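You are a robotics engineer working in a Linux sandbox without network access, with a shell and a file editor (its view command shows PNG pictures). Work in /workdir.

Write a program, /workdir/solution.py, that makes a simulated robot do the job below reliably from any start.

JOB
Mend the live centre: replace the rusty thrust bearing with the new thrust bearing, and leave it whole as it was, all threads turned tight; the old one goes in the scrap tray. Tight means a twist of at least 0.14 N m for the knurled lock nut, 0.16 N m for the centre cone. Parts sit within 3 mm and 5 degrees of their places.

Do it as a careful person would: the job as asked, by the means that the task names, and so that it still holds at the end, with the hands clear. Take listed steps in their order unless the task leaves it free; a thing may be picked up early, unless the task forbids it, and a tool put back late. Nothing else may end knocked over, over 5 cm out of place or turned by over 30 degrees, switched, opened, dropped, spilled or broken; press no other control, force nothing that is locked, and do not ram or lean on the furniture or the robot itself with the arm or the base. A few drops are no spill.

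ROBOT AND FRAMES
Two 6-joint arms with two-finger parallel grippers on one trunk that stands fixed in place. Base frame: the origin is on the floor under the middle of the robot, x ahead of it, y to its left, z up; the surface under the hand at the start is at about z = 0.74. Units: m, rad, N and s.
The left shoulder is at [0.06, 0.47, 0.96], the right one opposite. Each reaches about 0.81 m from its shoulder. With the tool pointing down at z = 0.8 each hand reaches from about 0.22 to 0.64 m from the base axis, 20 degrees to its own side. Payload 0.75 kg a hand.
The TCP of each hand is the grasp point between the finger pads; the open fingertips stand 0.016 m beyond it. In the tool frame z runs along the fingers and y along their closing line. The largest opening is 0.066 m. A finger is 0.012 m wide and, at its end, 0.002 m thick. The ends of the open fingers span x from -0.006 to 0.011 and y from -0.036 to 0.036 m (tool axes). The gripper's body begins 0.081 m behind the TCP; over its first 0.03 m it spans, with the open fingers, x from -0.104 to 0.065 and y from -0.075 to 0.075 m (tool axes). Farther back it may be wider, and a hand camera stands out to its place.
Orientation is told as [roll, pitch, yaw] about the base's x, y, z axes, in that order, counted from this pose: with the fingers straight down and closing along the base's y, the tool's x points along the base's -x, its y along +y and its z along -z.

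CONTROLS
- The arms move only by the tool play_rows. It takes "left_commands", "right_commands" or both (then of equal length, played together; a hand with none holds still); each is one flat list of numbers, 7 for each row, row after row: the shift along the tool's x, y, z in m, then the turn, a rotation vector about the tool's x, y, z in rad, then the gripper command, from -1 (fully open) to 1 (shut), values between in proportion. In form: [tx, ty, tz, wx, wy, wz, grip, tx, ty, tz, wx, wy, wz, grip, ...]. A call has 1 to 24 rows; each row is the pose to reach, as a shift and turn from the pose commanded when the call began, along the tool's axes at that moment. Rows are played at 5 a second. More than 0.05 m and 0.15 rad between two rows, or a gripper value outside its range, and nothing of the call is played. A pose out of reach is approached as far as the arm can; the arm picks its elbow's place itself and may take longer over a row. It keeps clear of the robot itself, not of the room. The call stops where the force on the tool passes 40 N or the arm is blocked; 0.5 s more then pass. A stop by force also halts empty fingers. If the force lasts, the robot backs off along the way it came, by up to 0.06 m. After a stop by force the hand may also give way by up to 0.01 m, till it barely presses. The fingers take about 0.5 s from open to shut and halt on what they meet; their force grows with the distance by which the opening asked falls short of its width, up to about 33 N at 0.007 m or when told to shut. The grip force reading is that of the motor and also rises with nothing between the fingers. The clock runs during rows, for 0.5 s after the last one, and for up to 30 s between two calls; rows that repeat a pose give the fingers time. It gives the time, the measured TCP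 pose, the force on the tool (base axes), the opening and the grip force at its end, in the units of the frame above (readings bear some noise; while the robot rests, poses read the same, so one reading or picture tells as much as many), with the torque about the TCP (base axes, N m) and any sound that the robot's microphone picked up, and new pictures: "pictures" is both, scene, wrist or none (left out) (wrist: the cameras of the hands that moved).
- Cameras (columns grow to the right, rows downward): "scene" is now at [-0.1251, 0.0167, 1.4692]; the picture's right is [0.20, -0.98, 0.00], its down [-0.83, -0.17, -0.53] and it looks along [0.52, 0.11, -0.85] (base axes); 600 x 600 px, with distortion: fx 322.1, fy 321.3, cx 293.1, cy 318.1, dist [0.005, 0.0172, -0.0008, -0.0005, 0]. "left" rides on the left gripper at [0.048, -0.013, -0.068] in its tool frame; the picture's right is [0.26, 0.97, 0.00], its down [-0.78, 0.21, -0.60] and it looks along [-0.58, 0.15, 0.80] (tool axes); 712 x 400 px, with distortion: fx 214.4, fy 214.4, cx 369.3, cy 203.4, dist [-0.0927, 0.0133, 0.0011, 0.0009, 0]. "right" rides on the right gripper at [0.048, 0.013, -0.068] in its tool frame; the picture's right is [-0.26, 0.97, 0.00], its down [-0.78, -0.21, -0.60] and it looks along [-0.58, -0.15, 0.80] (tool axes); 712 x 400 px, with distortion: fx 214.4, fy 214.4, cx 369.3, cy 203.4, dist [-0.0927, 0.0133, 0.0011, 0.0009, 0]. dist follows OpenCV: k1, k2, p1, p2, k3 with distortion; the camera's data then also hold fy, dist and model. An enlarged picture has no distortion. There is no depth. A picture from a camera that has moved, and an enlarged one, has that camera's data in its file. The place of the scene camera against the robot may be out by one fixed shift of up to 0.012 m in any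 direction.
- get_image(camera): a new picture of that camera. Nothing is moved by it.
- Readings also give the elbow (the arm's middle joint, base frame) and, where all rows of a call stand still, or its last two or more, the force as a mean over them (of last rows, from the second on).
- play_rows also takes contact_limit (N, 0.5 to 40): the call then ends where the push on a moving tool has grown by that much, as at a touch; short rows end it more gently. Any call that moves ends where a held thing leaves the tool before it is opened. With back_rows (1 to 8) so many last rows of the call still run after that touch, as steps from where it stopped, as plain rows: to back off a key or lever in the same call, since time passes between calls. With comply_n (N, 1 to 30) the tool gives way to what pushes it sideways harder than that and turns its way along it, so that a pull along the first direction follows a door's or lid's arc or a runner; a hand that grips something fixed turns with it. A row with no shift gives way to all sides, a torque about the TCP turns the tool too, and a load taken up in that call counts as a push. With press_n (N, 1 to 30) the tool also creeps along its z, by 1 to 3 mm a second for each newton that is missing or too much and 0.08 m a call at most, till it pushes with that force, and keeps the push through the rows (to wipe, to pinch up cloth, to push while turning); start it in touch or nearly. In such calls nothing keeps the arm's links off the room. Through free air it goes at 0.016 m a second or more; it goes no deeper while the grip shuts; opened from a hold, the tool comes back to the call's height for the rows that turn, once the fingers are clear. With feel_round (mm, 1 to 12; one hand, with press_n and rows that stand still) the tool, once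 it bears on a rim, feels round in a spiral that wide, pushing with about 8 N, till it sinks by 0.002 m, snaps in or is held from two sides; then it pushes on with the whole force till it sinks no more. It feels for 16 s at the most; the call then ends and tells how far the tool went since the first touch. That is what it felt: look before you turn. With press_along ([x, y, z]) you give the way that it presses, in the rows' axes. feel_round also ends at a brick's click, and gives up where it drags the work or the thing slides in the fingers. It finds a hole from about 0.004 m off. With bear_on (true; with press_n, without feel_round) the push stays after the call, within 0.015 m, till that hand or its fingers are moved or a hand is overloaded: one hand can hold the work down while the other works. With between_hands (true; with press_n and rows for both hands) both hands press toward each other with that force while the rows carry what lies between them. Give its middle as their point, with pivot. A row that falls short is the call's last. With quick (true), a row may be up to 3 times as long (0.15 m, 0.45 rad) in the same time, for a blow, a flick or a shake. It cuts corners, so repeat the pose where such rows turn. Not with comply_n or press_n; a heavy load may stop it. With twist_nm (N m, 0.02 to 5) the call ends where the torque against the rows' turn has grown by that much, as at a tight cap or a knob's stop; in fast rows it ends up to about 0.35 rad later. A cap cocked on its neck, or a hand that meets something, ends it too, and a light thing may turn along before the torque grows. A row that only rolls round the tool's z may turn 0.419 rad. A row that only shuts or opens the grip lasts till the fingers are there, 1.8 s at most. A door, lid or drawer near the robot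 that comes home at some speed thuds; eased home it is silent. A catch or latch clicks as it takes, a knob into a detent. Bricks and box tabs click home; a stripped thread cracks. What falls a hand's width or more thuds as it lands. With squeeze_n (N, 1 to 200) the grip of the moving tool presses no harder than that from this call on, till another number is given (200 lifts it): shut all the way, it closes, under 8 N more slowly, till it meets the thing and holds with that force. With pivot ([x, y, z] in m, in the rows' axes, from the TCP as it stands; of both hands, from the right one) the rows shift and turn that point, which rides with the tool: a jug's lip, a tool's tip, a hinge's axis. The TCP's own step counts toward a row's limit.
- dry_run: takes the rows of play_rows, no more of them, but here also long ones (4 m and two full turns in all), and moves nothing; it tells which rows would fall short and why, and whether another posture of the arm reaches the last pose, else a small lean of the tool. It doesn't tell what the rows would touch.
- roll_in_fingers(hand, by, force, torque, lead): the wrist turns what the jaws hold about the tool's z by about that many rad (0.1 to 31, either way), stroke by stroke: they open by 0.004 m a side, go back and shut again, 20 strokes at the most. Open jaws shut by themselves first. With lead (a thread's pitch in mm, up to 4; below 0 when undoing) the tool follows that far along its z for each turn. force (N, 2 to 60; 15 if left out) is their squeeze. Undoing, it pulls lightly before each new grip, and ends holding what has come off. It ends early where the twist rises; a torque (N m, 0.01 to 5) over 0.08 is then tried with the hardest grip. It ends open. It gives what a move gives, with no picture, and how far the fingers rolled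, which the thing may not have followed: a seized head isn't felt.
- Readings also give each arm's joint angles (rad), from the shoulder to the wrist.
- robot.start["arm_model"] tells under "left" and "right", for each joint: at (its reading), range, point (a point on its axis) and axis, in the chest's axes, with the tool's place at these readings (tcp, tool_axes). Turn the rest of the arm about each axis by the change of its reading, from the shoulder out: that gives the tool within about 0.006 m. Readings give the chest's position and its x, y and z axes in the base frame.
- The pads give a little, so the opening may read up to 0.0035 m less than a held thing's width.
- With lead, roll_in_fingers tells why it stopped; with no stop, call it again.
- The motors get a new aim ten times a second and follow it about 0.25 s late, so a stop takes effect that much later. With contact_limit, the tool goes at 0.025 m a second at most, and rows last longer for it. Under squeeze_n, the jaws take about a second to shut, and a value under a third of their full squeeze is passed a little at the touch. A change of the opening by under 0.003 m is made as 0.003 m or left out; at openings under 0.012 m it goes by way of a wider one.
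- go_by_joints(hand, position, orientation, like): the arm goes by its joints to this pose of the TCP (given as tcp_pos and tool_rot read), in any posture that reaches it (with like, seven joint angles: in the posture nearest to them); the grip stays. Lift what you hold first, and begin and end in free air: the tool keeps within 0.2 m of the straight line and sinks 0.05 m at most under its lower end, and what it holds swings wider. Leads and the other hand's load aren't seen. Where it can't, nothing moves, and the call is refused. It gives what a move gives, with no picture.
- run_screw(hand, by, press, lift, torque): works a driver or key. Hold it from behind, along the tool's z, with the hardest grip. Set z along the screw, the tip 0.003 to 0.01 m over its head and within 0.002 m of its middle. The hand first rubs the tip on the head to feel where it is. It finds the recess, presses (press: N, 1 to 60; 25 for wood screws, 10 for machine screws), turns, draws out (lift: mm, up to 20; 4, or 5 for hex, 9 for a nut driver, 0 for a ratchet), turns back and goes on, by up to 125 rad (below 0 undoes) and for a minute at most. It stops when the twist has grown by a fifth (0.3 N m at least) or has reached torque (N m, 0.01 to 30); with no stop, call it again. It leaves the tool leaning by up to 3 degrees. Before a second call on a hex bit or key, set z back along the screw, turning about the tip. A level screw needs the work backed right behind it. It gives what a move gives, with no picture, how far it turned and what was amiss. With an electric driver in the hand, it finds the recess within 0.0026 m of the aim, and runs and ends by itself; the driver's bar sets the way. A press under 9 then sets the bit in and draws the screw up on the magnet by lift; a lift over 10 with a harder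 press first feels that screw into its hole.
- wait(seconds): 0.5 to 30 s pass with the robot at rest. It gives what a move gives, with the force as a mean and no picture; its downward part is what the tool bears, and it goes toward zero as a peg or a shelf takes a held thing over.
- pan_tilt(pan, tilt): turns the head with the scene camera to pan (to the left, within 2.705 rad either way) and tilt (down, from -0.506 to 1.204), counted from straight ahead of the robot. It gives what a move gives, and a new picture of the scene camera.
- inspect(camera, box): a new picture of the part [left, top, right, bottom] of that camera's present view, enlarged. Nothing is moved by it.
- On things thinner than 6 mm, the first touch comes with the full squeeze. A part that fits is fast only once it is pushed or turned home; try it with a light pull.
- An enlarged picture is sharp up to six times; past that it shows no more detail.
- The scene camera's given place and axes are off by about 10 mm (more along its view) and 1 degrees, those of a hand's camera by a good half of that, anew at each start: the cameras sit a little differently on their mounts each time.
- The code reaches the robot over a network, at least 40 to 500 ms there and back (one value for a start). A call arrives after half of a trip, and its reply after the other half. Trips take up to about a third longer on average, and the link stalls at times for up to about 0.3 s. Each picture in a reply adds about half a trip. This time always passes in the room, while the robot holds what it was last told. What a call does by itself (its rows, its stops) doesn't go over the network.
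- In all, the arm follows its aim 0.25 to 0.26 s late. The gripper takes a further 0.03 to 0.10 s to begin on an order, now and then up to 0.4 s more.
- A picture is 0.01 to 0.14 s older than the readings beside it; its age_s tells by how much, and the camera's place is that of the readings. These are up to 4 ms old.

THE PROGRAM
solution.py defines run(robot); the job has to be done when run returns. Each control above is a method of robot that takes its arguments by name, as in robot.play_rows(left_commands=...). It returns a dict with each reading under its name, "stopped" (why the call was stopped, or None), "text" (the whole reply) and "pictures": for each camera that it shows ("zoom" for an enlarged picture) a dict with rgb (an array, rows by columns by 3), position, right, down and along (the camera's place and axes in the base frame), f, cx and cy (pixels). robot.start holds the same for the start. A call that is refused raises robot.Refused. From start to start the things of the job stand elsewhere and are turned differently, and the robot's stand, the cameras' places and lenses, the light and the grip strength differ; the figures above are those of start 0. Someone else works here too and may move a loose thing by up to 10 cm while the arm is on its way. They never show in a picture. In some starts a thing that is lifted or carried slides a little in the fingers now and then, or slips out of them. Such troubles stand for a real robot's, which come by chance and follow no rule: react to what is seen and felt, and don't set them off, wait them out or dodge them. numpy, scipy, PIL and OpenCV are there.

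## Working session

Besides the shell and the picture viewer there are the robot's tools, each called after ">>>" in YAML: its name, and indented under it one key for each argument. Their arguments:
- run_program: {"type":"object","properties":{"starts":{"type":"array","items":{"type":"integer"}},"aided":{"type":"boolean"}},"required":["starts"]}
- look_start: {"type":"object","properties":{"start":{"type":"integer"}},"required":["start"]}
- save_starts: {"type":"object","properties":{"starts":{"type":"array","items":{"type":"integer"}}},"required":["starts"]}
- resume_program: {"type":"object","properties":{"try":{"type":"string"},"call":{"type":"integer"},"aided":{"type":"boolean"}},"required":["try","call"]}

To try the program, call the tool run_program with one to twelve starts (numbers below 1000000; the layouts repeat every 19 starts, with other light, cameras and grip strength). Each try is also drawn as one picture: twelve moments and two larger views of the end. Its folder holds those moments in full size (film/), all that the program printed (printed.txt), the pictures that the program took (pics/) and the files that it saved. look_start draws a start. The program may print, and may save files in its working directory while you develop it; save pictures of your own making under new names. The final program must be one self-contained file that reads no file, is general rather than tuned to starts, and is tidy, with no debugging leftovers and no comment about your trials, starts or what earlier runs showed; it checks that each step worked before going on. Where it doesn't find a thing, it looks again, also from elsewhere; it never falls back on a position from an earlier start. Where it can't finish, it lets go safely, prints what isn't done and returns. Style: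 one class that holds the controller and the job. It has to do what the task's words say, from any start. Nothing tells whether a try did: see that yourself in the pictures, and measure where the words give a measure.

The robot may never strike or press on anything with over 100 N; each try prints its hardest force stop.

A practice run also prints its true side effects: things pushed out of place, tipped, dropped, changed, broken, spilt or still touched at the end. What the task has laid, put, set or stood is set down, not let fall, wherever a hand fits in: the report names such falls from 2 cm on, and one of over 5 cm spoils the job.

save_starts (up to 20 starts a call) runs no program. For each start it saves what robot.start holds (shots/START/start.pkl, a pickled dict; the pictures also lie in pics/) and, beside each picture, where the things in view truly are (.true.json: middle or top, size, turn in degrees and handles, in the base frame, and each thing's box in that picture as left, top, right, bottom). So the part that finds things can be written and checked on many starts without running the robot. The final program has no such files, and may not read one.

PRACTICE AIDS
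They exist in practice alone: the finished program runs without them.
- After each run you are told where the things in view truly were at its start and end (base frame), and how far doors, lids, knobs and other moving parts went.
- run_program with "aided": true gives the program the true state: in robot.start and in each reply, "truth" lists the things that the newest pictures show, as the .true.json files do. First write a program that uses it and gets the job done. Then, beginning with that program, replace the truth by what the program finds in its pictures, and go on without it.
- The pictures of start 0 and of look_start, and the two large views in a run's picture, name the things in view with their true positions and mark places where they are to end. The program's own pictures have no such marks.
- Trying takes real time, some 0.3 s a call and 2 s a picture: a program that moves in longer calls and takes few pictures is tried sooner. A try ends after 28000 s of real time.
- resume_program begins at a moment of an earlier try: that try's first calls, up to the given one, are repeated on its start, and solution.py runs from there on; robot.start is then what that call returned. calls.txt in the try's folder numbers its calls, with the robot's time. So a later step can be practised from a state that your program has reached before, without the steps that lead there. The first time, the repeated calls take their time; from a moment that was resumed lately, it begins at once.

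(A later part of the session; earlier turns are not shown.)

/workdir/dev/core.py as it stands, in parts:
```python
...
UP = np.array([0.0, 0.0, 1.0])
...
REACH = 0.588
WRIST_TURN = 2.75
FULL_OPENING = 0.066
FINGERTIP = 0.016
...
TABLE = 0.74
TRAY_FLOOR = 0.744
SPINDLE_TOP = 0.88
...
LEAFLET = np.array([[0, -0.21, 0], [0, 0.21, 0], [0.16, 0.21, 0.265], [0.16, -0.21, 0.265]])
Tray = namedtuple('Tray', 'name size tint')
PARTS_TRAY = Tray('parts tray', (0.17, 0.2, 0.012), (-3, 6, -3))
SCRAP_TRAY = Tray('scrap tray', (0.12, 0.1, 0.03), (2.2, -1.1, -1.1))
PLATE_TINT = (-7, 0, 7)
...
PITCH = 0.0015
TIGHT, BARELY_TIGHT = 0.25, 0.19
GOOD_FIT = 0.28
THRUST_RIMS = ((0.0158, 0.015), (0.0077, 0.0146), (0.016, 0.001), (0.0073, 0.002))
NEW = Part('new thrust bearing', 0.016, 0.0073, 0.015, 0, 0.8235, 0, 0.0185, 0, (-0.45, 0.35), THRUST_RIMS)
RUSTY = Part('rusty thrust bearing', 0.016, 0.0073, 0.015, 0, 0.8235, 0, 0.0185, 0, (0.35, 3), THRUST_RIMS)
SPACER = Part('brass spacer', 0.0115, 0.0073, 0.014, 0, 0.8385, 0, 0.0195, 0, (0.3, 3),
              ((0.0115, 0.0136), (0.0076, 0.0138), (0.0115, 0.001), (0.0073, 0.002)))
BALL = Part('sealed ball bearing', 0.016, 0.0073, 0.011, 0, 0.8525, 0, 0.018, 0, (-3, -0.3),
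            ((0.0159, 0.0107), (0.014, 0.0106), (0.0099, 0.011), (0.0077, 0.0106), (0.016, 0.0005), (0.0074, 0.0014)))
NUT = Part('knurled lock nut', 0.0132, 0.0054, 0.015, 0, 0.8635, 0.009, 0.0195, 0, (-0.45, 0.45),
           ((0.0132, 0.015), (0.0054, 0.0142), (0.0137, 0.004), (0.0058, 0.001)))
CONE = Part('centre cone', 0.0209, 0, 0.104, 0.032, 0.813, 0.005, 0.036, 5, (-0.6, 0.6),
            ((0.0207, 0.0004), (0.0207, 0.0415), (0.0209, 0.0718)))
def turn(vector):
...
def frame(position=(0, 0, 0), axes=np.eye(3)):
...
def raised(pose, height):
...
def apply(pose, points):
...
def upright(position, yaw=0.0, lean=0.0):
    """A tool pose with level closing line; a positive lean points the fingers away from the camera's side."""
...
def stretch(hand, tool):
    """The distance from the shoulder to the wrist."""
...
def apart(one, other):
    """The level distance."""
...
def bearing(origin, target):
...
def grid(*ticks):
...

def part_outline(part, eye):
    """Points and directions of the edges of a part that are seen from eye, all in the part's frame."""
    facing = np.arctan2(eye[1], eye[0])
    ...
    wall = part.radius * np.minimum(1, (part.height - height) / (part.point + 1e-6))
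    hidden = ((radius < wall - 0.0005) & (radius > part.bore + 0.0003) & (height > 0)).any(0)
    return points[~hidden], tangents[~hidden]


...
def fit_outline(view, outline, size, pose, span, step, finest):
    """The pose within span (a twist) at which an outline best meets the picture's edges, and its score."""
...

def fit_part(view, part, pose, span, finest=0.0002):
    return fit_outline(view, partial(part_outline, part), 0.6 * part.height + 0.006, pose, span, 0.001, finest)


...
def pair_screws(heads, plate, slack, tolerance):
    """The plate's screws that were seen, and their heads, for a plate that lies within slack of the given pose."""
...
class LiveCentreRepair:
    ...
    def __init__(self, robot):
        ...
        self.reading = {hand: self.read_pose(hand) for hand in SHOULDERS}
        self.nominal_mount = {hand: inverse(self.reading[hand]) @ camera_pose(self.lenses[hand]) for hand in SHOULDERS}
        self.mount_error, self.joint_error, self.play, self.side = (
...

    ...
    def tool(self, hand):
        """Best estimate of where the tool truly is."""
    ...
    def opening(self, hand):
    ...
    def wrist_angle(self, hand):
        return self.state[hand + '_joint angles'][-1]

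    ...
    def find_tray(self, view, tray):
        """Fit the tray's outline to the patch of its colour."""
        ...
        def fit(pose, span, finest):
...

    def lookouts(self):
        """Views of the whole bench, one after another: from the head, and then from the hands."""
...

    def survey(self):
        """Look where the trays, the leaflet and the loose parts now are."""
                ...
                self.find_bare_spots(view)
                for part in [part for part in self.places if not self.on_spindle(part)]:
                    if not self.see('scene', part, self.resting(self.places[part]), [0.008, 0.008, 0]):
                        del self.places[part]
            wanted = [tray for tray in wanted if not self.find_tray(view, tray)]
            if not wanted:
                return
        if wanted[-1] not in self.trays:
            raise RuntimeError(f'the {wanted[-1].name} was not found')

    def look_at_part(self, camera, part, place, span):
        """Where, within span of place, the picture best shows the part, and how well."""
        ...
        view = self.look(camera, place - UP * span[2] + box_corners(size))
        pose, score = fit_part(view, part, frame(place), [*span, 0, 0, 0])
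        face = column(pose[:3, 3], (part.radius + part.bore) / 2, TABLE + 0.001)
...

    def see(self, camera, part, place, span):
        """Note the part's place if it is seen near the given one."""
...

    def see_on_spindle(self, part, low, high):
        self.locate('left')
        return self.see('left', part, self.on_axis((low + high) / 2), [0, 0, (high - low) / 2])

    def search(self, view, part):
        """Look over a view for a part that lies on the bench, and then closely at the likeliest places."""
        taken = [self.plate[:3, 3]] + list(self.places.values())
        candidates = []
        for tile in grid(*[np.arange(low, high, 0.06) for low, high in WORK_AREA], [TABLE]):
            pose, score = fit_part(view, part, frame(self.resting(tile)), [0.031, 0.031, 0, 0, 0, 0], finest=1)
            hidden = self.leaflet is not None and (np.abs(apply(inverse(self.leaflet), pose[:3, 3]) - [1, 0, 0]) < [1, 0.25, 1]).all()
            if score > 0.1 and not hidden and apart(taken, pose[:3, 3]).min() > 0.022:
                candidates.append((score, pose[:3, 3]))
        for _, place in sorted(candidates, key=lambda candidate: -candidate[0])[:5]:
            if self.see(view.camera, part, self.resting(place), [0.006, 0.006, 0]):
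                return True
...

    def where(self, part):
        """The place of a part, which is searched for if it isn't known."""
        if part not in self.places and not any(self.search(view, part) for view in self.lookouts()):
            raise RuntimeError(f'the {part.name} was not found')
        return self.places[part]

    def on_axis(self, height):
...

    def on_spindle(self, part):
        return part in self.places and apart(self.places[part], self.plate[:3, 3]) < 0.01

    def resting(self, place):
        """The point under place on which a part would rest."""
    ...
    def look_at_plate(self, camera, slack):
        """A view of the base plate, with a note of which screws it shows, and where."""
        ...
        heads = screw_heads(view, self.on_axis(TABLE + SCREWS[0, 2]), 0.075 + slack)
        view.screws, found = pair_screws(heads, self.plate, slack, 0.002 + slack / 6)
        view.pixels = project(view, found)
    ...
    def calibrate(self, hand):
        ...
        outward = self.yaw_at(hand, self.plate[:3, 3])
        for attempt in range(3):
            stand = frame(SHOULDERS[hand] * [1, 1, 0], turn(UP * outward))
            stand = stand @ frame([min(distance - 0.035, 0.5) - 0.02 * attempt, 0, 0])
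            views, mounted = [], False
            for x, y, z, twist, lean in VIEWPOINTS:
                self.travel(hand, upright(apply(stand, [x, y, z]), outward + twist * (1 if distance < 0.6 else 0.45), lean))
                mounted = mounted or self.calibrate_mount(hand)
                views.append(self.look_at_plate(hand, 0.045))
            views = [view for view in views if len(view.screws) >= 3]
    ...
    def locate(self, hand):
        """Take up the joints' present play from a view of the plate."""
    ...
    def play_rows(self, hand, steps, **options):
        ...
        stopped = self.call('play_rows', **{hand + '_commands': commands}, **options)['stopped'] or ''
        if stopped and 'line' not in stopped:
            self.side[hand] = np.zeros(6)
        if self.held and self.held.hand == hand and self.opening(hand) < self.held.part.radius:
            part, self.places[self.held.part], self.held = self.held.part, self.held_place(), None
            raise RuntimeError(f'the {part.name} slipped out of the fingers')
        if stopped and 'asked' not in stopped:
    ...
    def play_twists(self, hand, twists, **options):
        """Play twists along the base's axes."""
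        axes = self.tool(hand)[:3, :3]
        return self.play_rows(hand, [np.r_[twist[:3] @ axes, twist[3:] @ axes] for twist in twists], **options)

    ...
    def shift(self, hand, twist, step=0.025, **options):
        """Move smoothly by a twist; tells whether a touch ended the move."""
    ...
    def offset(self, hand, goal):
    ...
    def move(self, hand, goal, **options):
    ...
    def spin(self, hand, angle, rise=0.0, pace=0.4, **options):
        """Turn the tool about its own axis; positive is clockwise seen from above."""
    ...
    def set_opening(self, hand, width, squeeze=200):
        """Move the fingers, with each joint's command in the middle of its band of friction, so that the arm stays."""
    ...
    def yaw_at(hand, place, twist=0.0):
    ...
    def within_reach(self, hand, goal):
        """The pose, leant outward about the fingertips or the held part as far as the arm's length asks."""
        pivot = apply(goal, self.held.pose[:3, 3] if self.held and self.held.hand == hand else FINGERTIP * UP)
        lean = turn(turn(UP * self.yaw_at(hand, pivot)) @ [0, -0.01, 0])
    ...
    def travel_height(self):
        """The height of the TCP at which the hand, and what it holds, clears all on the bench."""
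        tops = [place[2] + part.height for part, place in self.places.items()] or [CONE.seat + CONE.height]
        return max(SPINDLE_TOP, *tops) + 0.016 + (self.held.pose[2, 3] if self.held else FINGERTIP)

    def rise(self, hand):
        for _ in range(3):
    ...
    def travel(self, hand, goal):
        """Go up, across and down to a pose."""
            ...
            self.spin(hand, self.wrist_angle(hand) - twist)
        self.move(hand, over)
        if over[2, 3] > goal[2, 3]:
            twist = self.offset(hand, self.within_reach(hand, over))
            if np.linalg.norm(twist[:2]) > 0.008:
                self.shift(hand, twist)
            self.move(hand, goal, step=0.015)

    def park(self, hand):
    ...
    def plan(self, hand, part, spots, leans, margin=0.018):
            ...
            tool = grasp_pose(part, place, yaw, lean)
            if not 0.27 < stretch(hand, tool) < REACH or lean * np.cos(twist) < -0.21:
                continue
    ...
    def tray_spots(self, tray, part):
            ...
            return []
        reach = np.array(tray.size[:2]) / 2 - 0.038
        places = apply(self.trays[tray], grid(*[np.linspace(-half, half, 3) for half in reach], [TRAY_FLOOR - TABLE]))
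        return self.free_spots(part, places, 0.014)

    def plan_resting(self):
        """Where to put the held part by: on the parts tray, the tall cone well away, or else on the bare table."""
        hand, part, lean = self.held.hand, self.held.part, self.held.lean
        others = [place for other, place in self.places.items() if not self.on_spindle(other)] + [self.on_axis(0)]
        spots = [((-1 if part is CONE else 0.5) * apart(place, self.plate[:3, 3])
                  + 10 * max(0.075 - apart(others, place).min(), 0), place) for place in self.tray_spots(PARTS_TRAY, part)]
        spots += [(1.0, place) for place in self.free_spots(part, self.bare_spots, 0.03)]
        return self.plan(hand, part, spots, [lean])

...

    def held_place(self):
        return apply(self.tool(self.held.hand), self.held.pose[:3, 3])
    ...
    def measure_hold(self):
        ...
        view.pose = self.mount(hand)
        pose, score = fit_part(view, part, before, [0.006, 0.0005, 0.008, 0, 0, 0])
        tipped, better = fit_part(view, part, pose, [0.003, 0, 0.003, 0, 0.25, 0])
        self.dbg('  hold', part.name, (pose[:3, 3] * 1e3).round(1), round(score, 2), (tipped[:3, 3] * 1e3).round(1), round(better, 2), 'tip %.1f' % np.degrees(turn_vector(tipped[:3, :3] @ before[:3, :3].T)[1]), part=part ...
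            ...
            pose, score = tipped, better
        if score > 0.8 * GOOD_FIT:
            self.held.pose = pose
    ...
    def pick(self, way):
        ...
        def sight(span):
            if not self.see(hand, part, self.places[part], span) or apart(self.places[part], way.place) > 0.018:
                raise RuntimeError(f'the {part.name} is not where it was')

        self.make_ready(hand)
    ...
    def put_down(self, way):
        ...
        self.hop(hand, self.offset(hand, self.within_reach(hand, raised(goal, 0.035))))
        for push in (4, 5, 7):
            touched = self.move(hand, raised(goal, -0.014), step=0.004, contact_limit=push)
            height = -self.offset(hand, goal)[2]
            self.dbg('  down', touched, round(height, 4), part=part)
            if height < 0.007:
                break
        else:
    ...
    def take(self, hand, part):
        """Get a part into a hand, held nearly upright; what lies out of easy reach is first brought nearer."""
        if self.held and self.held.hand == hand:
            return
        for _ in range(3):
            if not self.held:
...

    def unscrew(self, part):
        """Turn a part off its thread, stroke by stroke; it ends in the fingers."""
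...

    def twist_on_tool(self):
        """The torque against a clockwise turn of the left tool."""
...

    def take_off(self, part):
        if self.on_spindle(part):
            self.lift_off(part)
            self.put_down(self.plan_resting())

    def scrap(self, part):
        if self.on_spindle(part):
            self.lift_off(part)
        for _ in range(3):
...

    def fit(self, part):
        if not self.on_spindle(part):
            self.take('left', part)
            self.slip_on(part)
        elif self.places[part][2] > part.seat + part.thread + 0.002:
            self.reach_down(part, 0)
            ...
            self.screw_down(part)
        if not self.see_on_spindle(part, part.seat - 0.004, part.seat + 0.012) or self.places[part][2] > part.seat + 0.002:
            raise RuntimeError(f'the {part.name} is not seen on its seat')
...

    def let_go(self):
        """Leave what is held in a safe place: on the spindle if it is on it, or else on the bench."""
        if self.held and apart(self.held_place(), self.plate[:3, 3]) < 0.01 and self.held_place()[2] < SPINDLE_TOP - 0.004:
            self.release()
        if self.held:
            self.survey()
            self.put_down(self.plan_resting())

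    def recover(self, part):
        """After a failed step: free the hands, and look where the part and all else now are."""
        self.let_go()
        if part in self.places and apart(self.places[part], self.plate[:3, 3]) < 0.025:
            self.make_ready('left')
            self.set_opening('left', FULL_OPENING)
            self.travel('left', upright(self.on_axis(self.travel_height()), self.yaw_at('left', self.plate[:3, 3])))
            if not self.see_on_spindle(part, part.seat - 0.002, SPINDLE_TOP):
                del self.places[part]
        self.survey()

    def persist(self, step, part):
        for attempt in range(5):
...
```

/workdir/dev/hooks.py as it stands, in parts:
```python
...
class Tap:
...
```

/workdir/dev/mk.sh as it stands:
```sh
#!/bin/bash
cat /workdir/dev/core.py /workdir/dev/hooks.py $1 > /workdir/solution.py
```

```bash
cd /workdir; cp dev/core.py dev/core_021.py; python3 - <<'E'
s=open('dev/core.py').read()
def rep(a,b,n=1):
    global s
    assert s.count(a)==n,(s.count(a),a)
    s=s.replace(a,b)
# outline with the spindle
rep('''def part_outline(part, eye):
    """Points and directions of the edges of a part that are seen from eye, all in the part's frame."""''',
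'''def part_outline(part, stem, eye):
    """Points and directions of the edges of a part that are seen from eye, past a stem that runs through its bore."""''')
rep('''    hidden = ((radius < wall - 0.0005) & (radius > part.bore + 0.0003) & (height > 0)).any(0)
''','''    hidden = ((radius < wall - 0.0005) & (radius > part.bore + 0.0003) & (height > 0)).any(0)
    hidden |= ((radius < part.bore - 0.0003) & (height < stem)).any(0)
''')
rep('''def fit_part(view, part, pose, span, finest=0.0002):
    return fit_outline(view, partial(part_outline, part), 0.6 * part.height + 0.006, pose, span, 0.001, finest)''',
'''def fit_part(view, part, pose, span, stem=0.0, finest=0.0002):
    return fit_outline(view, partial(part_outline, part, stem), 0.6 * part.height + 0.006, pose, span, 0.001, finest)''')
rep('''        pose, score = fit_part(view, part, frame(place), [*span, 0, 0, 0])''','''        pose, score = fit_part(view, part, frame(place), [*span, 0, 0, 0], self.stem(place))''')
rep('''        pose, score = fit_part(view, part, before, [0.006, 0.0005, 0.008, 0, 0, 0])
        tipped, better = fit_part(view, part, pose, [0.003, 0, 0.003, 0, 0.25, 0])''',
'''        stem = self.stem(self.held_place())
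        pose, score = fit_part(view, part, before, [0.006, 0.0005, 0.008, 0, 0, 0], stem)
        tipped, better = fit_part(view, part, pose, [0.003, 0, 0.003, 0, 0.25, 0], stem)''')
rep('''    def on_spindle(self, part):
        return part in self.places and apart(self.places[part], self.plate[:3, 3]) < 0.01
''','''    def stem(self, place):
        """How far the spindle reaches up through a part at this place."""
        return max(SPINDLE_TOP - place[2], 0) if apart(place, self.plate[:3, 3]) < 0.01 else 0

    def on_spindle(self, part):
        return part in self.places and apart(self.places[part], self.plate[:3, 3]) < 0.01
''')
# commanded pose, wrist sign
rep('''        self.nominal_mount = {hand''','''        self.command = dict(self.reading)
        self.nominal_mount = {hand''')
rep('''        return self.state[hand + '_joint angles'][-1]''','''        """How far the wrist is turned from its middle; positive is anticlockwise seen from above."""
        return self.state[hand + '_joint angles'][-1] * (1 if hand == 'left' else -1)''')
rep('''        if stopped and 'line' not in stopped:
            self.side[hand] = np.zeros(6)
        if self.held and self.held.hand == hand and self.opening(hand) < self.held.part.radius:
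            part, self.places[self.held.part], self.held = self.held.part, self.held_place(), None
''','''        self.command[hand] = self.command[hand] @ frame(steps[-1][:3], turn(steps[-1][3:]))
        if stopped or np.abs(self.command[hand] - self.reading[hand]).max() > 0.12:
            self.command[hand], self.side[hand] = self.reading[hand], np.zeros(6)
        if self.holds(hand) and ('left the tool' in stopped or self.opening(hand) < self.held.part.radius):
            part, self.held = self.held.part, None
''')
rep('''        axes = self.tool(hand)[:3, :3]
        return self.play_rows''','''        axes = self.command[hand][:3, :3]
        return self.play_rows''')
rep('''self.held.pose[:3, 3] if self.held and self.held.hand == hand else FINGERTIP * UP''','''self.held.pose[:3, 3] if self.holds(hand) else FINGERTIP * UP''')
rep('''        if self.held and self.held.hand == hand:
            return
''','''        if self.holds(hand):
            return
''')
rep('''    def held_place(self):''','''    def holds(self, hand):
        return self.held is not None and self.held.hand == hand

    def held_place(self):''')
rep('''        tops = [place[2] + part.height for part, place in self.places.items()] or [CONE.seat + CONE.height]
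''','''        tops = [place[2] + part.height for part, place in self.places.items()]
        if CONE not in self.places and not self.held:
            tops.append(CONE.seat + CONE.thread + CONE.height)
''')
rep('''        self.move(hand, over)
        if over[2, 3] > goal[2, 3]:
            twist = self.offset(hand, self.within_reach(hand, over))
            if np.linalg.norm(twist[:2]) > 0.008:
                self.shift(hand, twist)
            self.move(hand, goal, step=0.015)
''','''        self.move(hand, raised(over, 0.025 * apart(over[:3, 3], self.tool(hand)[:3, 3])))
        if over[2, 3] > goal[2, 3]:
            twist = self.offset(hand, self.within_reach(hand, over))
            if np.linalg.norm(twist[:2]) > 0.008:
                self.shift(hand, twist)
            self.move(hand, goal, step=0.015)
''')
# calibration
rep('''pair_screws(heads, self.plate, slack, 0.002 + slack / 6)''','''pair_screws(heads, self.plate, slack, 0.001 + 0.3 * slack)''')
rep('''        for attempt in range(3):
            stand = frame(''','''        views, mounted = [], False
        for attempt in range(3):
            stand = frame(''')
rep('''            views, mounted = [], False
            for x, y, z''','''            for x, y, z''')
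rep('''views.append(self.look_at_plate(hand, 0.045))''','''views.append(self.look_at_plate(hand, 0.06))''')
# survey
rep('''                for part in [part for part in self.places if not self.on_spindle(part)]:
                    if not self.see('scene', part, self.resting(self.places[part]), [0.008, 0.008, 0]):
                        del self.places[part]
            wanted = [tray for tray in wanted if not self.find_tray(view, tray)]
''','''            wanted = [tray for tray in wanted if not self.find_tray(view, tray)]
            if view.camera == 'scene':
                self.find_loose_parts(view)
''')
rep('''    def lookouts(self):''','''    def find_loose_parts(self, view):
        """Look whether the parts on the bench still lie at their places; one that is hidden keeps its place."""
        last = {part: self.places.pop(part) for part in list(self.places) if not self.on_spindle(part)}
        missing = [part for part in last if not self.see(view.camera, part, self.resting(last[part]), [0.012, 0.012, 0])]
        self.places.update({part: last[part] for part in missing if not self.search(view, part)})

    def lookouts(self):''')
rep('''    def see_on_spindle(self, part, low, high):
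        self.locate('left')
        return self.see('left', part, self.on_axis((low + high) / 2), [0, 0, (high - low) / 2])
''','''    def see_on_spindle(self, part, low, high):
        self.locate('left')
        return self.see('left', part, self.on_axis((low + high) / 2), [0, 0, (high - low) / 2])

    def search_spindle(self, part):
        """Look down on the spindle from two sides for a part."""
        self.make_ready('left')
        self.set_opening('left', FULL_OPENING)
        for twist in (0, 1.5):
            place = self.on_axis(self.travel_height())
            self.travel('left', upright(place, self.yaw_at('left', place, twist)))
            if self.see_on_spindle(part, part.seat - 0.003, SPINDLE_TOP):
                return True
        return False
''')
rep('''        if part not in self.places and not any(self.search(view, part) for view in self.lookouts()):
            raise RuntimeError(f'the {part.name} was not found')
        return self.places[part]''','''        if part in self.places or any(self.search(view, part) for view in self.lookouts()):
            return self.places[part]
        raise RuntimeError(f'the {part.name} was not found')''')
# planning
rep('''if not 0.27 < stretch(hand, tool) < REACH''','''if not 0.23 < stretch(hand, tool) < REACH''')
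rep('''        reach = np.array(tray.size[:2]) / 2 - 0.038
        places = apply(self.trays[tray], grid(*[np.linspace(-half, half, 3) for half in reach], [TRAY_FLOOR - TABLE]))
''','''        reach = np.array(tray.size[:2]) / 2 - tray.inset
        places = apply(self.trays[tray], grid(*[np.linspace(-half, half, tray.rows) for half in reach], [TRAY_FLOOR - TABLE]))
''')
rep("""Tray = namedtuple('Tray', 'name size tint')
PARTS_TRAY = Tray('parts tray', (0.17, 0.2, 0.012), (-3, 6, -3))
SCRAP_TRAY = Tray('scrap tray', (0.12, 0.1, 0.03), (2.2, -1.1, -1.1))""",
"""Tray = namedtuple('Tray', 'name size tint inset rows')
PARTS_TRAY = Tray('parts tray', (0.17, 0.2, 0.012), (-3, 6, -3), 0.043, 2)
SCRAP_TRAY = Tray('scrap tray', (0.12, 0.1, 0.03), (2.2, -1.1, -1.1), 0.038, 3)""")
rep('''        others = [place for other, place in self.places.items() if not self.on_spindle(other)] + [self.on_axis(0)]
        spots = [((-1 if part is CONE else 0.5) * apart(place, self.plate[:3, 3])
                  + 10 * max(0.075 - apart(others, place).min(), 0), place) for place in self.tray_spots(PARTS_TRAY, part)]
        spots += [(1.0, place) for place in self.free_spots(part, self.bare_spots, 0.03)]
''','''        spots = [((-1 if part is CONE else 0.5) * place[:2].sum(), place) for place in self.tray_spots(PARTS_TRAY, part)]
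        spots += [(1.2, place) for place in self.free_spots(part, self.bare_spots, 0.03)]
''')
rep('''the tall cone well away, or else''','''the tall cone at the back, or else''')
# pick / put
rep('''            if not self.see(hand, part, self.places[part], span) or apart(self.places[part], way.place) > 0.018:
                raise RuntimeError(f'the {part.name} is not where it was')
''','''            if not self.see(hand, part, self.places[part], span):
                del self.places[part]
            if part not in self.places or apart(self.places[part], way.place) > 0.018:
                raise RuntimeError(f'the {part.name} is not where it was')
''')
rep('''        for push in (4, 5, 7):
''','''        for push, allowance in ((4, 0.005), (5, 0.007), (7, 0.009)):
''')
rep('''            if height < 0.007:
''','''            if height < allowance:
''')
a=s.index("    def unscrew(self, part):"); b=s.index("    def twist_on_tool(self):")
s=s[:a]+'''    def comes_away(self):
        """Pull lightly on the held part; tells whether it followed."""
        start = self.tool('left')[2, 3]
        pull = np.r_[(0.013 + 0.002 * self.held.part.weight) * UP, 0, 0, 0]
        self.shift('left', pull, step=0.006)
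        self.dbg('  pull', round(self.tool('left')[2, 3] - start, 4), part=self.held.part)
        if self.tool('left')[2, 3] > start + 0.006:
            return True
        self.play_twists('left', [-pull])
        return False

    def unscrew(self, part):
        """Turn a part off its thread, stroke by stroke; it ends in the fingers."""
        height = self.places[part][2]
        gain = PITCH * WRIST_TURN / np.pi
        stopped, limit = height > part.seat + part.thread - gain, LOOSENING
        self.reach_down(part, -WRIST_TURN)
        for _ in range(int(part.thread / gain) + 7):
            self.grasp_on_spindle(part, -WRIST_TURN)
            if stopped and self.comes_away():
                return
            start = self.wrist_angle('left')
            stopped = self.spin('left', start - WRIST_TURN, rise=gain, pace=0.35, twist_nm=limit)
            height += PITCH * (self.wrist_angle('left') - start) / (2 * np.pi)
            limit = LOOSENING if stopped else LOOSENING / 2
            self.dbg('  undo', stopped, round(height, 4), part=part)
            if height > part.seat + part.thread - gain and self.comes_away():
                return
            self.release()
            self.places[part] = self.on_axis(min(height, part.seat + part.thread))
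            self.spin('left', self.wrist_angle('left') + WRIST_TURN)
        raise RuntimeError(f'the {part.name} does not come loose')

    def lift_off(self, part):
        """Take the topmost part off the spindle; it ends in the left hand."""
        if part.thread:
            self.unscrew(part)
        else:
            self.reach_down(part, 0)
            self.grasp_on_spindle(part, 0)
        for height in (NUT.seat + 0.004, SPINDLE_TOP + 0.014, SPINDLE_TOP + 0.014):
            missing = height - self.held_place()[2]
            if missing > 0.005:
                self.move('left', raised(self.tool('left'), missing), step=0.008)
                if height - self.held_place()[2] > 0.012:
                    raise RuntimeError(f'the {part.name} sticks on the spindle')
        self.measure_hold()

    def push_down(self):
        """Lower the held part along the spindle; tells whether it reached its seat or the start of its thread."""
        part = self.held.part
        rest, yaw = part.seat + part.thread, bearing((0, 0), -self.tool('left')[:3, 0])
        for push in (5, 6, 8, 10, 12):
            self.move('left', self.carry_pose(self.on_axis(rest - 0.006), yaw), step=0.004, contact_limit=push)
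            self.locate('left')
            self.measure_hold()
            height = self.held_place()[2]
            self.dbg('  pushed', push, round(height, 4), part=part)
            if not rest + 0.002 < height < SPINDLE_TOP - 0.003:
                break
        return height <= rest + 0.002

    def slip_on(self, part):
        """Bring the held part over the spindle, lower it and let it go."""
        yaw = self.yaw_at('left', self.plate[:3, 3])
        self.travel('left', self.carry_pose(self.on_axis(SPINDLE_TOP + 0.014), yaw))
        for _ in range(4):
            self.measure_hold()
            self.align(self.carry_pose(self.on_axis(SPINDLE_TOP + 0.006), yaw))
            if self.measure_hold() < 0.001:
                if self.push_down():
                    self.release()
                    self.places[part] = self.on_axis(part.seat + part.thread)
                    return
                self.rise('left')
        raise RuntimeError(f'the {part.name} does not go onto the spindle')

'''+s[b:]
rep("TIGHT, BARELY_TIGHT = 0.25, 0.19","TIGHT, BARELY_TIGHT, LOOSENING = 0.25, 0.19, 0.6")
rep('''    def take_off(self, part):
        if self.on_spindle(part):''','''    def take_off(self, part):
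        self.where(part)
        if self.on_spindle(part):''')
a=s.index("    def let_go(self):"); b=s.index("    def persist(self")
s=s[:a]+'''    def let_go(self):
        """Leave what is held in a safe place: on the spindle if it is on it, or else on the bench."""
        if self.held and self.stem(self.held_place()) > 0.004:
            self.push_down()
            self.release()
        if self.held:
            self.survey()
            self.put_down(self.plan_resting())

    def recover(self, part):
        """After a failed step: free the hands, and look where the part and all else now are."""
        self.let_go()
        if part not in self.places or self.on_spindle(part):
            if not self.search_spindle(part):
                self.places.pop(part, None)
        self.survey()

'''+s[b:]
open('dev/core.py','w').write(s)
E
cat > /tmp/a.py <<'E'
import sys; sys.path.insert(0,'/workdir/dev')
from off import *
for run,n,part,lo,hi in (('021_start7',310,NEW,.8195,.8355),('021_start7',315,NEW,.82,.88),('021_start7',315,RUSTY,.82,.88),('021_start7',315,SPACER,.835,.88),('021_start7',315,BALL,.85,.88),('021_start7',315,NUT,.86,.88),('021_start7',315,CONE,.81,.88),('021_start3',101,NUT,.86,.88),('021_start3',101,CONE,.81,.88),('021_start0',85,CONE,.81,.88),('021_start7',306,NEW,.8195,.8355)):
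    j,v=views(run)[n]()
    p=j.on_axis((lo+hi)/2)
    out=[fit_part(v,part,frame(p),[0,0,(hi-lo)/2,0,0,0],st) for st in (0,j.stem(p),0.06)]
    print(run,n,part.name,[(round(o[0][2,3],4),round(float(o[1]),2)) for o in out])
E
python3 /tmp/a.py
```

```text
021_start7 310 new thrust bearing [(np.float64(0.8251), 0.15), (np.float64(0.8252), 0.24), (np.float64(0.8252), 0.24)]
021_start7 315 new thrust bearing [(np.float64(0.825), 0.29), (np.float64(0.8249), 0.36), (np.float64(0.8248), 0.39)]
021_start7 315 rusty thrust bearing [(np.float64(0.825), 0.29), (np.float64(0.8249), 0.36), (np.float64(0.8248), 0.39)]
021_start7 315 brass spacer [(np.float64(0.8502), 0.11), (np.float64(0.8504), 0.13), (np.float64(0.8506), 0.13)]
021_start7 315 sealed ball bearing [(np.float64(0.8469), 0.11), (np.float64(0.8549), 0.11), (np.float64(0.8466), 0.11)]
021_start7 315 knurled lock nut [(np.float64(0.8634), 0.05), (np.float64(0.8634), 0.07), (np.float64(0.8668), 0.04)]
021_start7 315 centre cone [(np.float64(0.8095), 0.16), (np.float64(0.8095), 0.16), (np.float64(0.8095), 0.16)]
021_start3 101 knurled lock nut [(np.float64(0.865), 0.32), (np.float64(0.865), 0.35), (np.float64(0.8655), 0.32)]
021_start3 101 centre cone [(np.float64(0.811), 0.13), (np.float64(0.811), 0.13), (np.float64(0.811), 0.13)]
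021_start0 85 centre cone [(np.float64(0.8181), 0.43), (np.float64(0.8181), 0.43), (np.float64(0.8181), 0.43)]
021_start7 306 new thrust bearing [(np.float64(0.8252), 0.18), (np.float64(0.8252), 0.29), (np.float64(0.8252), 0.29)]
```

```bash
cd /workdir; python3 - <<'E'
s=open('dev/core.py').read()
def rep(a,b,n=1):
    global s
    assert s.count(a)==n,(s.count(a),a)
    s=s.replace(a,b)
rep('''            part, self.held = self.held.part, None
''','''            part = self.held.part
            if apart(self.held_place(), self.plate[:3, 3]) < 0.05:
                self.places[part] = self.on_axis(part.seat + part.thread)
            self.held = None
''')
a=s.index("    def see_on_spindle(self"); b=s.index("    def search(self, view, part)")
s=s[:a]+'''    def look_at_spindle(self, part):
        """The place of a part on the spindle, or None if it isn't seen there."""
        self.locate('left')
        low, high = part.seat - 0.003, SPINDLE_TOP
        place, score = self.look_at_part('left', part, self.on_axis((low + high) / 2), [0, 0, (high - low) / 2])
        return place if score > FAIR_FIT else None

    def search_spindle(self, part):
        """Look down on the spindle, from up to three sides, for a part; its place is noted if it is there."""
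        self.make_ready('left')
        self.set_opening('left', FULL_OPENING)
        over = self.on_axis(self.travel_height())
        self.places.pop(part, None)
        for twist in (0, 1.5, -1.5):
            self.travel('left', upright(over, self.yaw_at('left', over, twist)))
            if (place := self.look_at_spindle(part)) is not None:
                self.places[part] = place
                return True
        return False

'''+s[b:]
rep('''any(self.search(view, part) for view in self.lookouts()):
            return''','''any(self.search(view, part) for view in self.lookouts()) or self.search_spindle(part):
            return''')
rep("GOOD_FIT = 0.28","GOOD_FIT, FAIR_FIT = 0.28, 0.23")
rep("if score > 0.8 * GOOD_FIT:","if score > FAIR_FIT:")
rep('''                self.locate('left')
                found, score = self.look_at_part('left', part, self.on_axis(part.seat + part.thread / 2), [0, 0, part.thread])
                tight = (found[2] if score > GOOD_FIT else height) < part.seat + 0.0025 and self.tighten(np.median(idle))
''','''                place = self.look_at_spindle(part)
                tight = (height if place is None else place[2]) < part.seat + 0.003 and self.tighten(np.median(idle))
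''')
rep('''        if not self.see_on_spindle(part, part.seat - 0.004, part.seat + 0.012) or self.places[part][2] > part.seat + 0.002:''',
'''        if not self.search_spindle(part) or self.places[part][2] > part.seat + 0.003:''')
rep('''        if part not in self.places or self.on_spindle(part):
            if not self.search_spindle(part):
                self.places.pop(part, None)
''','''        if self.on_spindle(part):
            self.search_spindle(part)
''')
rep('''    def scrap(self, part):
        if self.on_spindle(part):''','''    def scrap(self, part):
        self.where(part)
        if self.on_spindle(part):''')
rep('''    def fit(self, part):
        if not self.on_spindle(part):''','''    def fit(self, part):
        height = self.where(part)[2]
        if not self.on_spindle(part):''')
rep('''        elif self.places[part][2] > part.seat + part.thread + 0.002:''','''        elif height > part.seat + part.thread + 0.003:''')
open('dev/core.py','w').write(s)
E
python3 -m pyflakes dev/core.py 2>/dev/null; dev/mk.sh; python3 -c "import ast;ast.parse(open('solution.py').read())"; nproc
```

```text
2
```

>>> run_program:
  starts: [0,1,2,3,5,7,10,17]
  aided: true

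```text
start 0: the program ran to its end; ended at 945 s after 624 calls; force stops 0; side effects: none; picture: runs/024_start0/film.png
truly, at the start (base frame, m): thrust bearing middle [0.309, 0.144, 0.747], turned 104.0 degrees; centre cone middle [0.43, 0.13, 0.865], turned -90.0 degrees; scrap tray top [0.423, -0.107, 0.744], turned 67.0 degrees; scrap tray middle [0.423, -0.107, 0.755], turned 67.0 degrees; green parts tray middle [0.43, 0.355, 0.746], turned -90.0 degrees
truly, at the end (base frame, m): thrust bearing middle [0.43, 0.13, 0.831], turned 124.0 degrees; centre cone middle [0.43, 0.13, 0.865], turned -66.0 degrees; rusty thrust bearing middle [0.425, -0.11, 0.751], turned 164.0 degrees; scrap tray top [0.423, -0.107, 0.744], turned 67.0 degrees; green parts tray middle [0.431, 0.355, 0.746], turned -90.0 degrees
276 Trouble: the new thrust bearing is not where it was.

start 1: the program ran to its end; ended at 934 s after 610 calls; force stops 1, the hardest at 40 N; side effects: none; picture: runs/024_start1/film.png
truly, at the start (base frame, m): thrust bearing middle [0.507, 0.067, 0.747], turned 124.0 degrees; centre cone middle [0.43, 0.18, 0.865], turned -90.0 degrees; scrap tray top [0.357, 0.044, 0.744], turned 9.0 degrees; scrap tray middle [0.357, 0.044, 0.755], turned 9.0 degrees
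truly, at the end (base frame, m): centre cone middle [0.43, 0.18, 0.865], turned -66.0 degrees; rusty thrust bearing middle [0.357, 0.047, 0.751], turned -133.0 degrees; scrap tray top [0.357, 0.044, 0.744], turned 9.0 degrees; green parts tray middle [0.431, 0.405, 0.746], turned -90.0 degrees
63 Trouble: stopped in row 6 (left hand): the force on the tool passed its limit at 40 N (the readings are from after the stop); the commanded pose is now the measured one.

start 2: the program ran to its end; ended at 960 s after 647 calls; force stops 0; side effects: none; picture: runs/024_start2/film.png
truly, at the start (base frame, m): thrust bearing middle [0.536, 0.045, 0.747], turned -177.0 degrees; centre cone middle [0.43, 0.13, 0.865], turned -90.0 degrees; scrap tray top [0.445, -0.087, 0.744], turned -126.0 degrees; scrap tray middle [0.445, -0.087, 0.755], turned -126.0 degrees; green parts tray middle [0.43, 0.355, 0.746], turned -90.0 degrees
truly, at the end (base frame, m): thrust bearing middle [0.43, 0.13, 0.831], turned -149.0 degrees; centre cone middle [0.43, 0.13, 0.865], turned -73.0 degrees; rusty thrust bearing middle [0.445, -0.09, 0.751], turned 154.0 degrees; scrap tray top [0.445, -0.087, 0.744], turned -126.0 degrees; green parts tray middle [0.43, 0.355, 0.746], turned -90.0 degrees

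start 3: the program ran to its end; ended at 1034 s after 669 calls; force stops 1, the hardest at 40 N; side effects: none; picture: runs/024_start3/film.png
truly, at the start (base frame, m): thrust bearing middle [0.546, 0.111, 0.747], turned 99.0 degrees; centre cone middle [0.48, 0.18, 0.865], turned -90.0 degrees; scrap tray top [0.451, -0.072, 0.744], turned 47.0 degrees; scrap tray middle [0.451, -0.072, 0.755], turned 47.0 degrees; green parts tray middle [0.48, 0.405, 0.746], turned -90.0 degrees
truly, at the end (base frame, m): centre cone middle [0.48, 0.18, 0.865], turned -51.0 degrees; rusty thrust bearing middle [0.453, -0.071, 0.751], turned 142.0 degrees; scrap tray top [0.451, -0.072, 0.744], turned 47.0 degrees; green parts tray middle [0.482, 0.405, 0.746], turned -90.0 degrees
64 Trouble: stopped in row 5 (left hand): the force on the tool passed its limit at 40 N (the readings are from after the stop); the commanded pose is now the measured one.

start 5: the program ran to its end; ended at 1200 s after 768 calls; force stops 1, the hardest at 40 N; side effects: none; picture: runs/024_start5/film.png
truly, at the start (base frame, m): thrust bearing middle [0.267, 0.001, 0.747], turned 56.0 degrees; centre cone middle [0.33, 0.18, 0.865], turned -90.0 degrees; scrap tray top [0.41, -0.09, 0.744], turned -90.0 degrees; scrap tray middle [0.41, -0.09, 0.755], turned -90.0 degrees; green parts tray middle [0.33, 0.405, 0.746], turned -90.0 degrees; leaflet middle [0.603, 0.24, 0.873], turned -97.0 degrees
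truly, at the end (base frame, m): thrust bearing middle [0.33, 0.18, 0.831], turned 76.0 degrees; centre cone middle [0.33, 0.18, 0.865], turned 180.0 degrees; rusty thrust bearing middle [0.409, -0.094, 0.751], turned -144.0 degrees; scrap tray top [0.41, -0.09, 0.744], turned -90.0 degrees; green parts tray middle [0.331, 0.405, 0.746], turned -90.0 degrees
70 Trouble: stopped in row 6 (left hand): the force on the tool passed its limit at 40 N (the readings are from after the stop); the commanded pose is now the measured one.
103 Trouble: the centre cone sticks on the spindle.
151 Trouble: the centre cone sticks on the spindle.

start 7: the program ran to its end; ended at 764 s after 591 calls; force stops 2, the hardest at 40 N; side effects: none; picture: runs/024_start7/film.png
truly, at the start (base frame, m): thrust bearing middle [0.324, -0.084, 0.747], turned 8.0 degrees; centre cone middle [0.38, 0.13, 0.865], turned -90.0 degrees; scrap tray top [0.46, -0.14, 0.744], turned -90.0 degrees; scrap tray middle [0.46, -0.14, 0.755], turned -90.0 degrees; green parts tray middle [0.38, 0.355, 0.746], turned -90.0 degrees
truly, at the end (base frame, m): thrust bearing middle [0.324, -0.084, 0.747], turned 8.0 degrees; brass spacer middle [0.38, 0.13, 0.845], turned -90.0 degrees; sealed ball bearing middle [0.399, 0.233, 0.756], turned 72.0 degrees; knurled lock nut middle [0.337, 0.299, 0.751], turned 146.0 degrees; centre cone middle [0.42, 0.412, 0.796], turned -92.0 degrees; rusty thrust bearing middle [0.38, 0.13, 0.831], turned -90.0 degrees; scrap tray top [0.46, -0.14, 0.744], turned -90.0 degrees; green parts tray middle [0.381, 0.355, 0.746], turned -90.0 degrees
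58 Trouble: stopped in row 6 (left hand): the force on the tool passed its limit at 40 N (the readings are from after the stop); the commanded pose is now the measured one.
88 Trouble: stopped in row 6 (left hand): the force on the tool passed its limit at 40 N (the readings are from after the stop); the commanded pose is now the measured one.
221 Trouble: the sealed ball bearing slipped out of the fingers.
325 Trouble: the sealed ball bearing was not found.
413 Trouble: the sealed ball bearing was not found.
501 Trouble: the sealed ball bearing was not found.
589 Trouble: the sealed ball bearing was not found.
589 Stopped: the step failed five times. Not done: take_off sealed ball bearing, take_off brass spacer, scrap rusty thrust bearing, fit new thrust bearing, fit brass spacer, fit sealed ball bearing, fit knurled lock nut, fit centre cone

start 10: the program ran to its end; ended at 1396 s after 1004 calls; force stops 1, the hardest at 40 N; side effects: none; picture: runs/024_start10/film.png
truly, at the start (base frame, m): thrust bearing middle [0.597, -0.028, 0.747], turned -42.0 degrees; centre cone middle [0.48, 0.08, 0.865], turned -90.0 degrees; scrap tray top [0.448, -0.077, 0.744], turned -58.0 degrees; scrap tray middle [0.448, -0.077, 0.755], turned -58.0 degrees
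truly, at the end (base frame, m): thrust bearing middle [0.48, 0.08, 0.831], turned -1.0 degrees; centre cone middle [0.48, 0.08, 0.865], turned -68.0 degrees; rusty thrust bearing middle [0.448, -0.073, 0.751], turned -107.0 degrees; scrap tray top [0.449, -0.076, 0.744], turned -58.0 degrees; green parts tray middle [0.483, 0.305, 0.746], turned -90.0 degrees
73 Trouble: the centre cone sticks on the spindle.
74 Trouble: stopped in row 1 (left hand): the force on the tool passed its limit at 40 N (the readings are from after the stop); the commanded pose is now the measured one.
304 Trouble: the rusty thrust bearing sticks on the spindle.
388 Trouble: the rusty thrust bearing is not where it was.
860 Trouble: the hand could not be brought into line with the spindle.

start 17: the program ran to its end; ended at 1064 s after 624 calls; force stops 1, the hardest at 40 N; side effects: none; picture: runs/024_start17/film.png
truly, at the start (base frame, m): thrust bearing middle [0.521, 0.161, 0.747], turned 39.0 degrees; centre cone middle [0.43, 0.18, 0.865], turned -90.0 degrees; scrap tray top [0.488, 0.03, 0.744], turned 47.0 degrees; scrap tray middle [0.488, 0.03, 0.755], turned 47.0 degrees; green parts tray middle [0.43, 0.405, 0.746], turned -90.0 degrees
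truly, at the end (base frame, m): centre cone middle [0.43, 0.18, 0.865], turned -59.0 degrees; rusty thrust bearing middle [0.479, 0.035, 0.751], turned -97.0 degrees; scrap tray top [0.488, 0.03, 0.744], turned 47.0 degrees; green parts tray middle [0.431, 0.405, 0.746], turned -90.0 degrees
63 Trouble: stopped in row 5 (left hand): the force on the tool passed its limit at 40 N (the readings are from after the stop); the commanded pose is now the measured one.
```

```bash
cd /workdir; for s in 1 3 5 0; do echo "== $s"; grep -v -e '  locate' -e '  align' runs/024_start$s/dbg.txt | cut -c1-150 | grep -v -e leaflet -e ' tray ' | sed -n 4,22p; done; python3 dev/calls.py 024_start1 50 66 | cut -c1-210
```

```text
== 1
32 STEP take_off centre cone 0  t 41 real 37
47   grasp centre cone 0.0403 TRUE z 0.8130 tilt 0
48   undo False 0.8143 TRUE z 0.8150 tilt 0
55   grasp centre cone 0.0416 TRUE z 0.8150 tilt 0
56   undo False 0.8156 TRUE z 0.8160 tilt 0
60   grasp centre cone 0.0403 TRUE z 0.8160 tilt 0
61   undo False 0.8169 TRUE z 0.8170 tilt 0
62   pull 0.0073 TRUE z 0.8170 tilt 0
63 play_rows STOPPED stopped in row 6 (left hand): the force on the tool passed its limit at 40 N (the readings are from after the 
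63 PRINT Trouble: stopped in row 6 (left hand): the force on the tool passed its limit at 40 N (the readings are from after the stop); the commanded p
63 STEP take_off centre cone 1  t 100 real 74
67   hold centre cone [ 3.9  0.2 41.6] 0.24 [ 3.8  0.2 45.7] 0.39 tip 1.8 TRUE z 0.8170 tilt 0 err [ 1.3 -1.5  4. ]
67   pushed 5 0.8169 TRUE z 0.8170 tilt 0
75 see left centre cone [0.4314 0.1864 0.8166] score 0.39 warm -0.02 TRUE z 0.8170 tilt 0 err [ 0.   0.  -0.4]
79 see scene new thrust bearing [0.5086 0.0736 0.74  ] score 0.42 warm -0.03 TRUE z 0.7395 tilt 0 err [0.2 0.2 0.5]
94   grasp centre cone 0.0416 TRUE z 0.8170 tilt 0
95   undo False 0.8179 TRUE z 0.8180 tilt 1
96   pull 0.0176 TRUE z 0.8360 tilt 1
99   hold centre cone [ 0.6  0.2 35. ] 0.33 [ 0.6  0.2 35.1] 0.33 tip 0.1 TRUE z 0.8930 tilt 1 err [0.9 1.6 0.4]
== 3
33 STEP take_off centre cone 0  t 42 real 38
48   grasp centre cone 0.0405 TRUE z 0.8130 tilt 0
49   undo False 0.8143 TRUE z 0.8150 tilt 0
53   grasp centre cone 0.0416 TRUE z 0.8150 tilt 0
54   undo False 0.8156 TRUE z 0.8160 tilt 0
61   grasp centre cone 0.0406 TRUE z 0.8160 tilt 0
62   undo False 0.8169 TRUE z 0.8170 tilt 0
63   pull 0.0062 TRUE z 0.8170 tilt 0
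64 play_rows STOPPED stopped in row 5 (left hand): the force on the tool passed its limit at 40 N (the readings are from after the 
64 PRINT Trouble: stopped in row 5 (left hand): the force on the tool passed its limit at 40 N (the readings are from after the stop); the commanded p
64 STEP take_off centre cone 1  t 100 real 70
68   hold centre cone [ 4.6  0.1 45.2] 0.24 [ 4.7  0.1 45.5] 0.35 tip 1.3 TRUE z 0.8170 tilt 0 err [ 0.9 -1.6  0.7]
68   pushed 5 0.8173 TRUE z 0.8170 tilt 0
76 see left centre cone [0.48   0.1701 0.8165] score 0.38 warm -0.01 TRUE z 0.8170 tilt 0 err [ 0.   0.  -0.5]
80 see scene new thrust bearing [0.547  0.1012 0.74  ] score 0.38 warm -0.02 TRUE z 0.7395 tilt 0 err [1.  0.2 0.5]
93   grasp centre cone 0.0418 TRUE z 0.8170 tilt 0
94   undo False 0.8178 TRUE z 0.8180 tilt 1
95   pull 0.016 TRUE z 0.8340 tilt 0
98   hold centre cone [-0.5  0.1 34.7] 0.35 [-0.3  0.1 35. ] 0.37 tip 0.3 TRUE z 0.8940 tilt 0 err [ 0.2 -2.  -0. ]
== 5
32 STEP take_off centre cone 0  t 42 real 37
47   grasp centre cone 0.0416 TRUE z 0.8130 tilt 0
48   undo False 0.8143 TRUE z 0.8150 tilt 0
52   grasp centre cone 0.0418 TRUE z 0.8150 tilt 0
53   undo False 0.8156 TRUE z 0.8160 tilt 0
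68   grasp centre cone 0.0403 TRUE z 0.8160 tilt 0
69   undo False 0.8169 TRUE z 0.8170 tilt 0
70 play_rows STOPPED stopped in row 6 (left hand): the force on the tool passed its limit at 40 N (the readings are from after the 
70 PRINT Trouble: stopped in row 6 (left hand): the force on the tool passed its limit at 40 N (the readings are from after the stop); the commanded p
70 STEP take_off centre cone 1  t 114 real 79
74   hold centre cone [ 2.6  0.  39. ] 0.36 [ 3.1  0.  39.5] 0.44 tip 0.6 TRUE z 0.8170 tilt 0 err [ 0.2 -0.6  0.4]
74   pushed 5 0.8169 TRUE z 0.8170 tilt 0
82 see left centre cone [0.325  0.1806 0.8167] score 0.47 warm 0.01 TRUE z 0.8170 tilt 0 err [ 0.   0.  -0.2]
86 see scene new thrust bearing [0.2619 0.0022 0.74  ] score 0.49 warm -0.04 TRUE z 0.7395 tilt 0 err [-0.1  0.6  0.5]
101   grasp centre cone 0.0418 TRUE z 0.8170 tilt 0
102   pull 0.0063 TRUE z 0.8170 tilt 0
103 PRINT Trouble: the centre cone sticks on the spindle.
103 STEP take_off centre cone 2  t 161 real 109
107   hold centre cone [ 5.2 -0.8 29.8] 0.14 [16.  -0.8 37.3] 0.17 tip 16.9 TRUE z 0.8170 tilt 0 err [ 1.4 -1.4 31.5]
== 0
32 STEP take_off centre cone 0  t 42 real 38
45   grasp centre cone 0.0409 TRUE z 0.8130 tilt 0
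46   undo False 0.8143 TRUE z 0.8150 tilt 0
50   grasp centre cone 0.0418 TRUE z 0.8150 tilt 0
51   undo False 0.8156 TRUE z 0.8160 tilt 0
55   grasp centre cone 0.0405 TRUE z 0.8160 tilt 0
56   undo False 0.8169 TRUE z 0.8170 tilt 0
57   pull 0.0047 TRUE z 0.8170 tilt 0
68   grasp centre cone 0.0418 TRUE z 0.8170 tilt 0
69   undo False 0.8182 TRUE z 0.8180 tilt 1
70   pull 0.0158 TRUE z 0.8340 tilt 1
73   hold centre cone [ 0.9  0.1 35.3] 0.38 [ 0.9  0.1 35.5] 0.38 tip 0.1 TRUE z 0.8940 tilt 1 err [-0.4  0.3 -0.1]
73 put left centre cone [0.4711 0.4118 0.744 ] yaw -0.79 lean 0.0 gap 0.016 cost -0.68 
79   down True -0.0011 TRUE z 0.7440 tilt 0
82 see left centre cone [0.4721 0.4116 0.7435] score 0.46 warm -0.02 TRUE z 0.7440 tilt 0 err [ 1.1  0.2 -0.5]
82 STEP take_off knurled lock nut 0  t 134 real 95
96   grasp knurled lock nut 0.0254 TRUE z 0.8635 tilt 0
97   undo False 0.8648 TRUE z 0.8645 tilt 0
101   grasp knurled lock nut 0.0258 TRUE z 0.8645 tilt 0
50 l 14 [ 0.  0. -0.] [  0.   0. 315.] g-0.8 {} -> [429.1 178.2 852.3] [ 2.8 -0.5] F [ 2.4 -2.1 -0.7] Tz 0.03 w 0.0593 j6 -2.737 
52 l 11 [-3.6 -2.9 10.3] [ 0.8 -1.2  2.8] g-0.8 {} -> [427.1 178.7 849.6] [ 2.4 -0.8] F [-0.9 -1.   1. ] Tz 0.03 w 0.0593 j6 -2.787 
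54 l 1 [ 2.6  3.3 -8.4] [-0.5  0.9 -0.1] g-0.8 {} -> [427.2 178.6 850.1] [ 2.4 -0.9] F [-1.4  1.7 -0.1] Tz 0.0 w 0.0593 j6 -2.787 
55 l 2 [0. 0. 0.] [0. 0. 0.] g1.0 {'squeeze': 200} -> [427.6 178.4 850.4] [ 2.5 -0.8] F [-3.1  3.   0.8] Tz 0.0 w 0.0416 j6 -2.789 
56 l 16 [ 0.   0.  -1.3] [   0.     0.  -317.4] g1.0 {'twist_n': 0.3} -> [428.1 178.9 851.5] [2.5 1.1] F [-0.8  2.1  1.7] Tz -0.05 w 0.0416 j6 2.738 
57 l 2 [0. 0. 0.] [0. 0. 0.] g-0.8 {'squeeze': 200} -> [427.2 177.7 851.7] [2.5 1.1] F [-0.5  1.1 -1. ] Tz 0.0 w 0.0598 j6 2.751 
58 l 14 [ 0.  0. -0.] [  0.    0.  315.2] g-0.8 {} -> [428.2 177.4 851.8] [ 2.5 -0.8] F [ 0.4  0.1 -0.8] Tz 0.06 w 0.0598 j6 -2.738 
60 l 2 [0. 0. 0.] [0. 0. 0.] g1.0 {'squeeze': 200} -> [428.4 178.2 851.9] [ 2.4 -0.8] F [ 0.1 -0.2  0.3] Tz 0.02 w 0.0403 j6 -2.74 
61 l 16 [ 0.   0.  -1.3] [   0.     0.  -314.6] g1.0 {'twist_n': 0.3} -> [428.4 178.3 852.7] [2.5 1.3] F [0.5 0.3 2.4] Tz -0.06 w 0.0403 j6 2.73 
62 l 6 [  4.2  -0.4 -31.4] [ 0.4  0.9 -0.2] g1.0 {} -> [427.  180.3 860. ] [ 2.9 -0.3] F [  6.3  -5.2 -28.4] Tz 0.03 w 0.0403 j6 2.749 
63 l 8 [  2.    1.2 -43.7] [ 0. -0.  0.] g1.0 {} -> [426.9 179.8 862.6] [ 2.8 -0.7] F [ 2.  -1.4 -1.7] Tz -0.01 w 0.0403 j6 2.756 in row 6 (
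64 l 1 [-2.7 -0.2  6.8] [-0.4 -0.7  0. ] g1.0 {} -> [427.  179.8 862.5] [ 2.8 -0.7] F [ 1.7 -2.5  5.2] Tz -0.02 w 0.0403 j6 2.756 
65 l 6 [ 1.7 -1.1 16. ] [0.2 1.9 0.1] g1.0 {'contact': 5} -> [427.1 179.9 862.5] [ 2.9 -0.2] F [-1.1  1.4  1.2] Tz -0.01 w 0.0403 j6 2.752 in row 4 (
```

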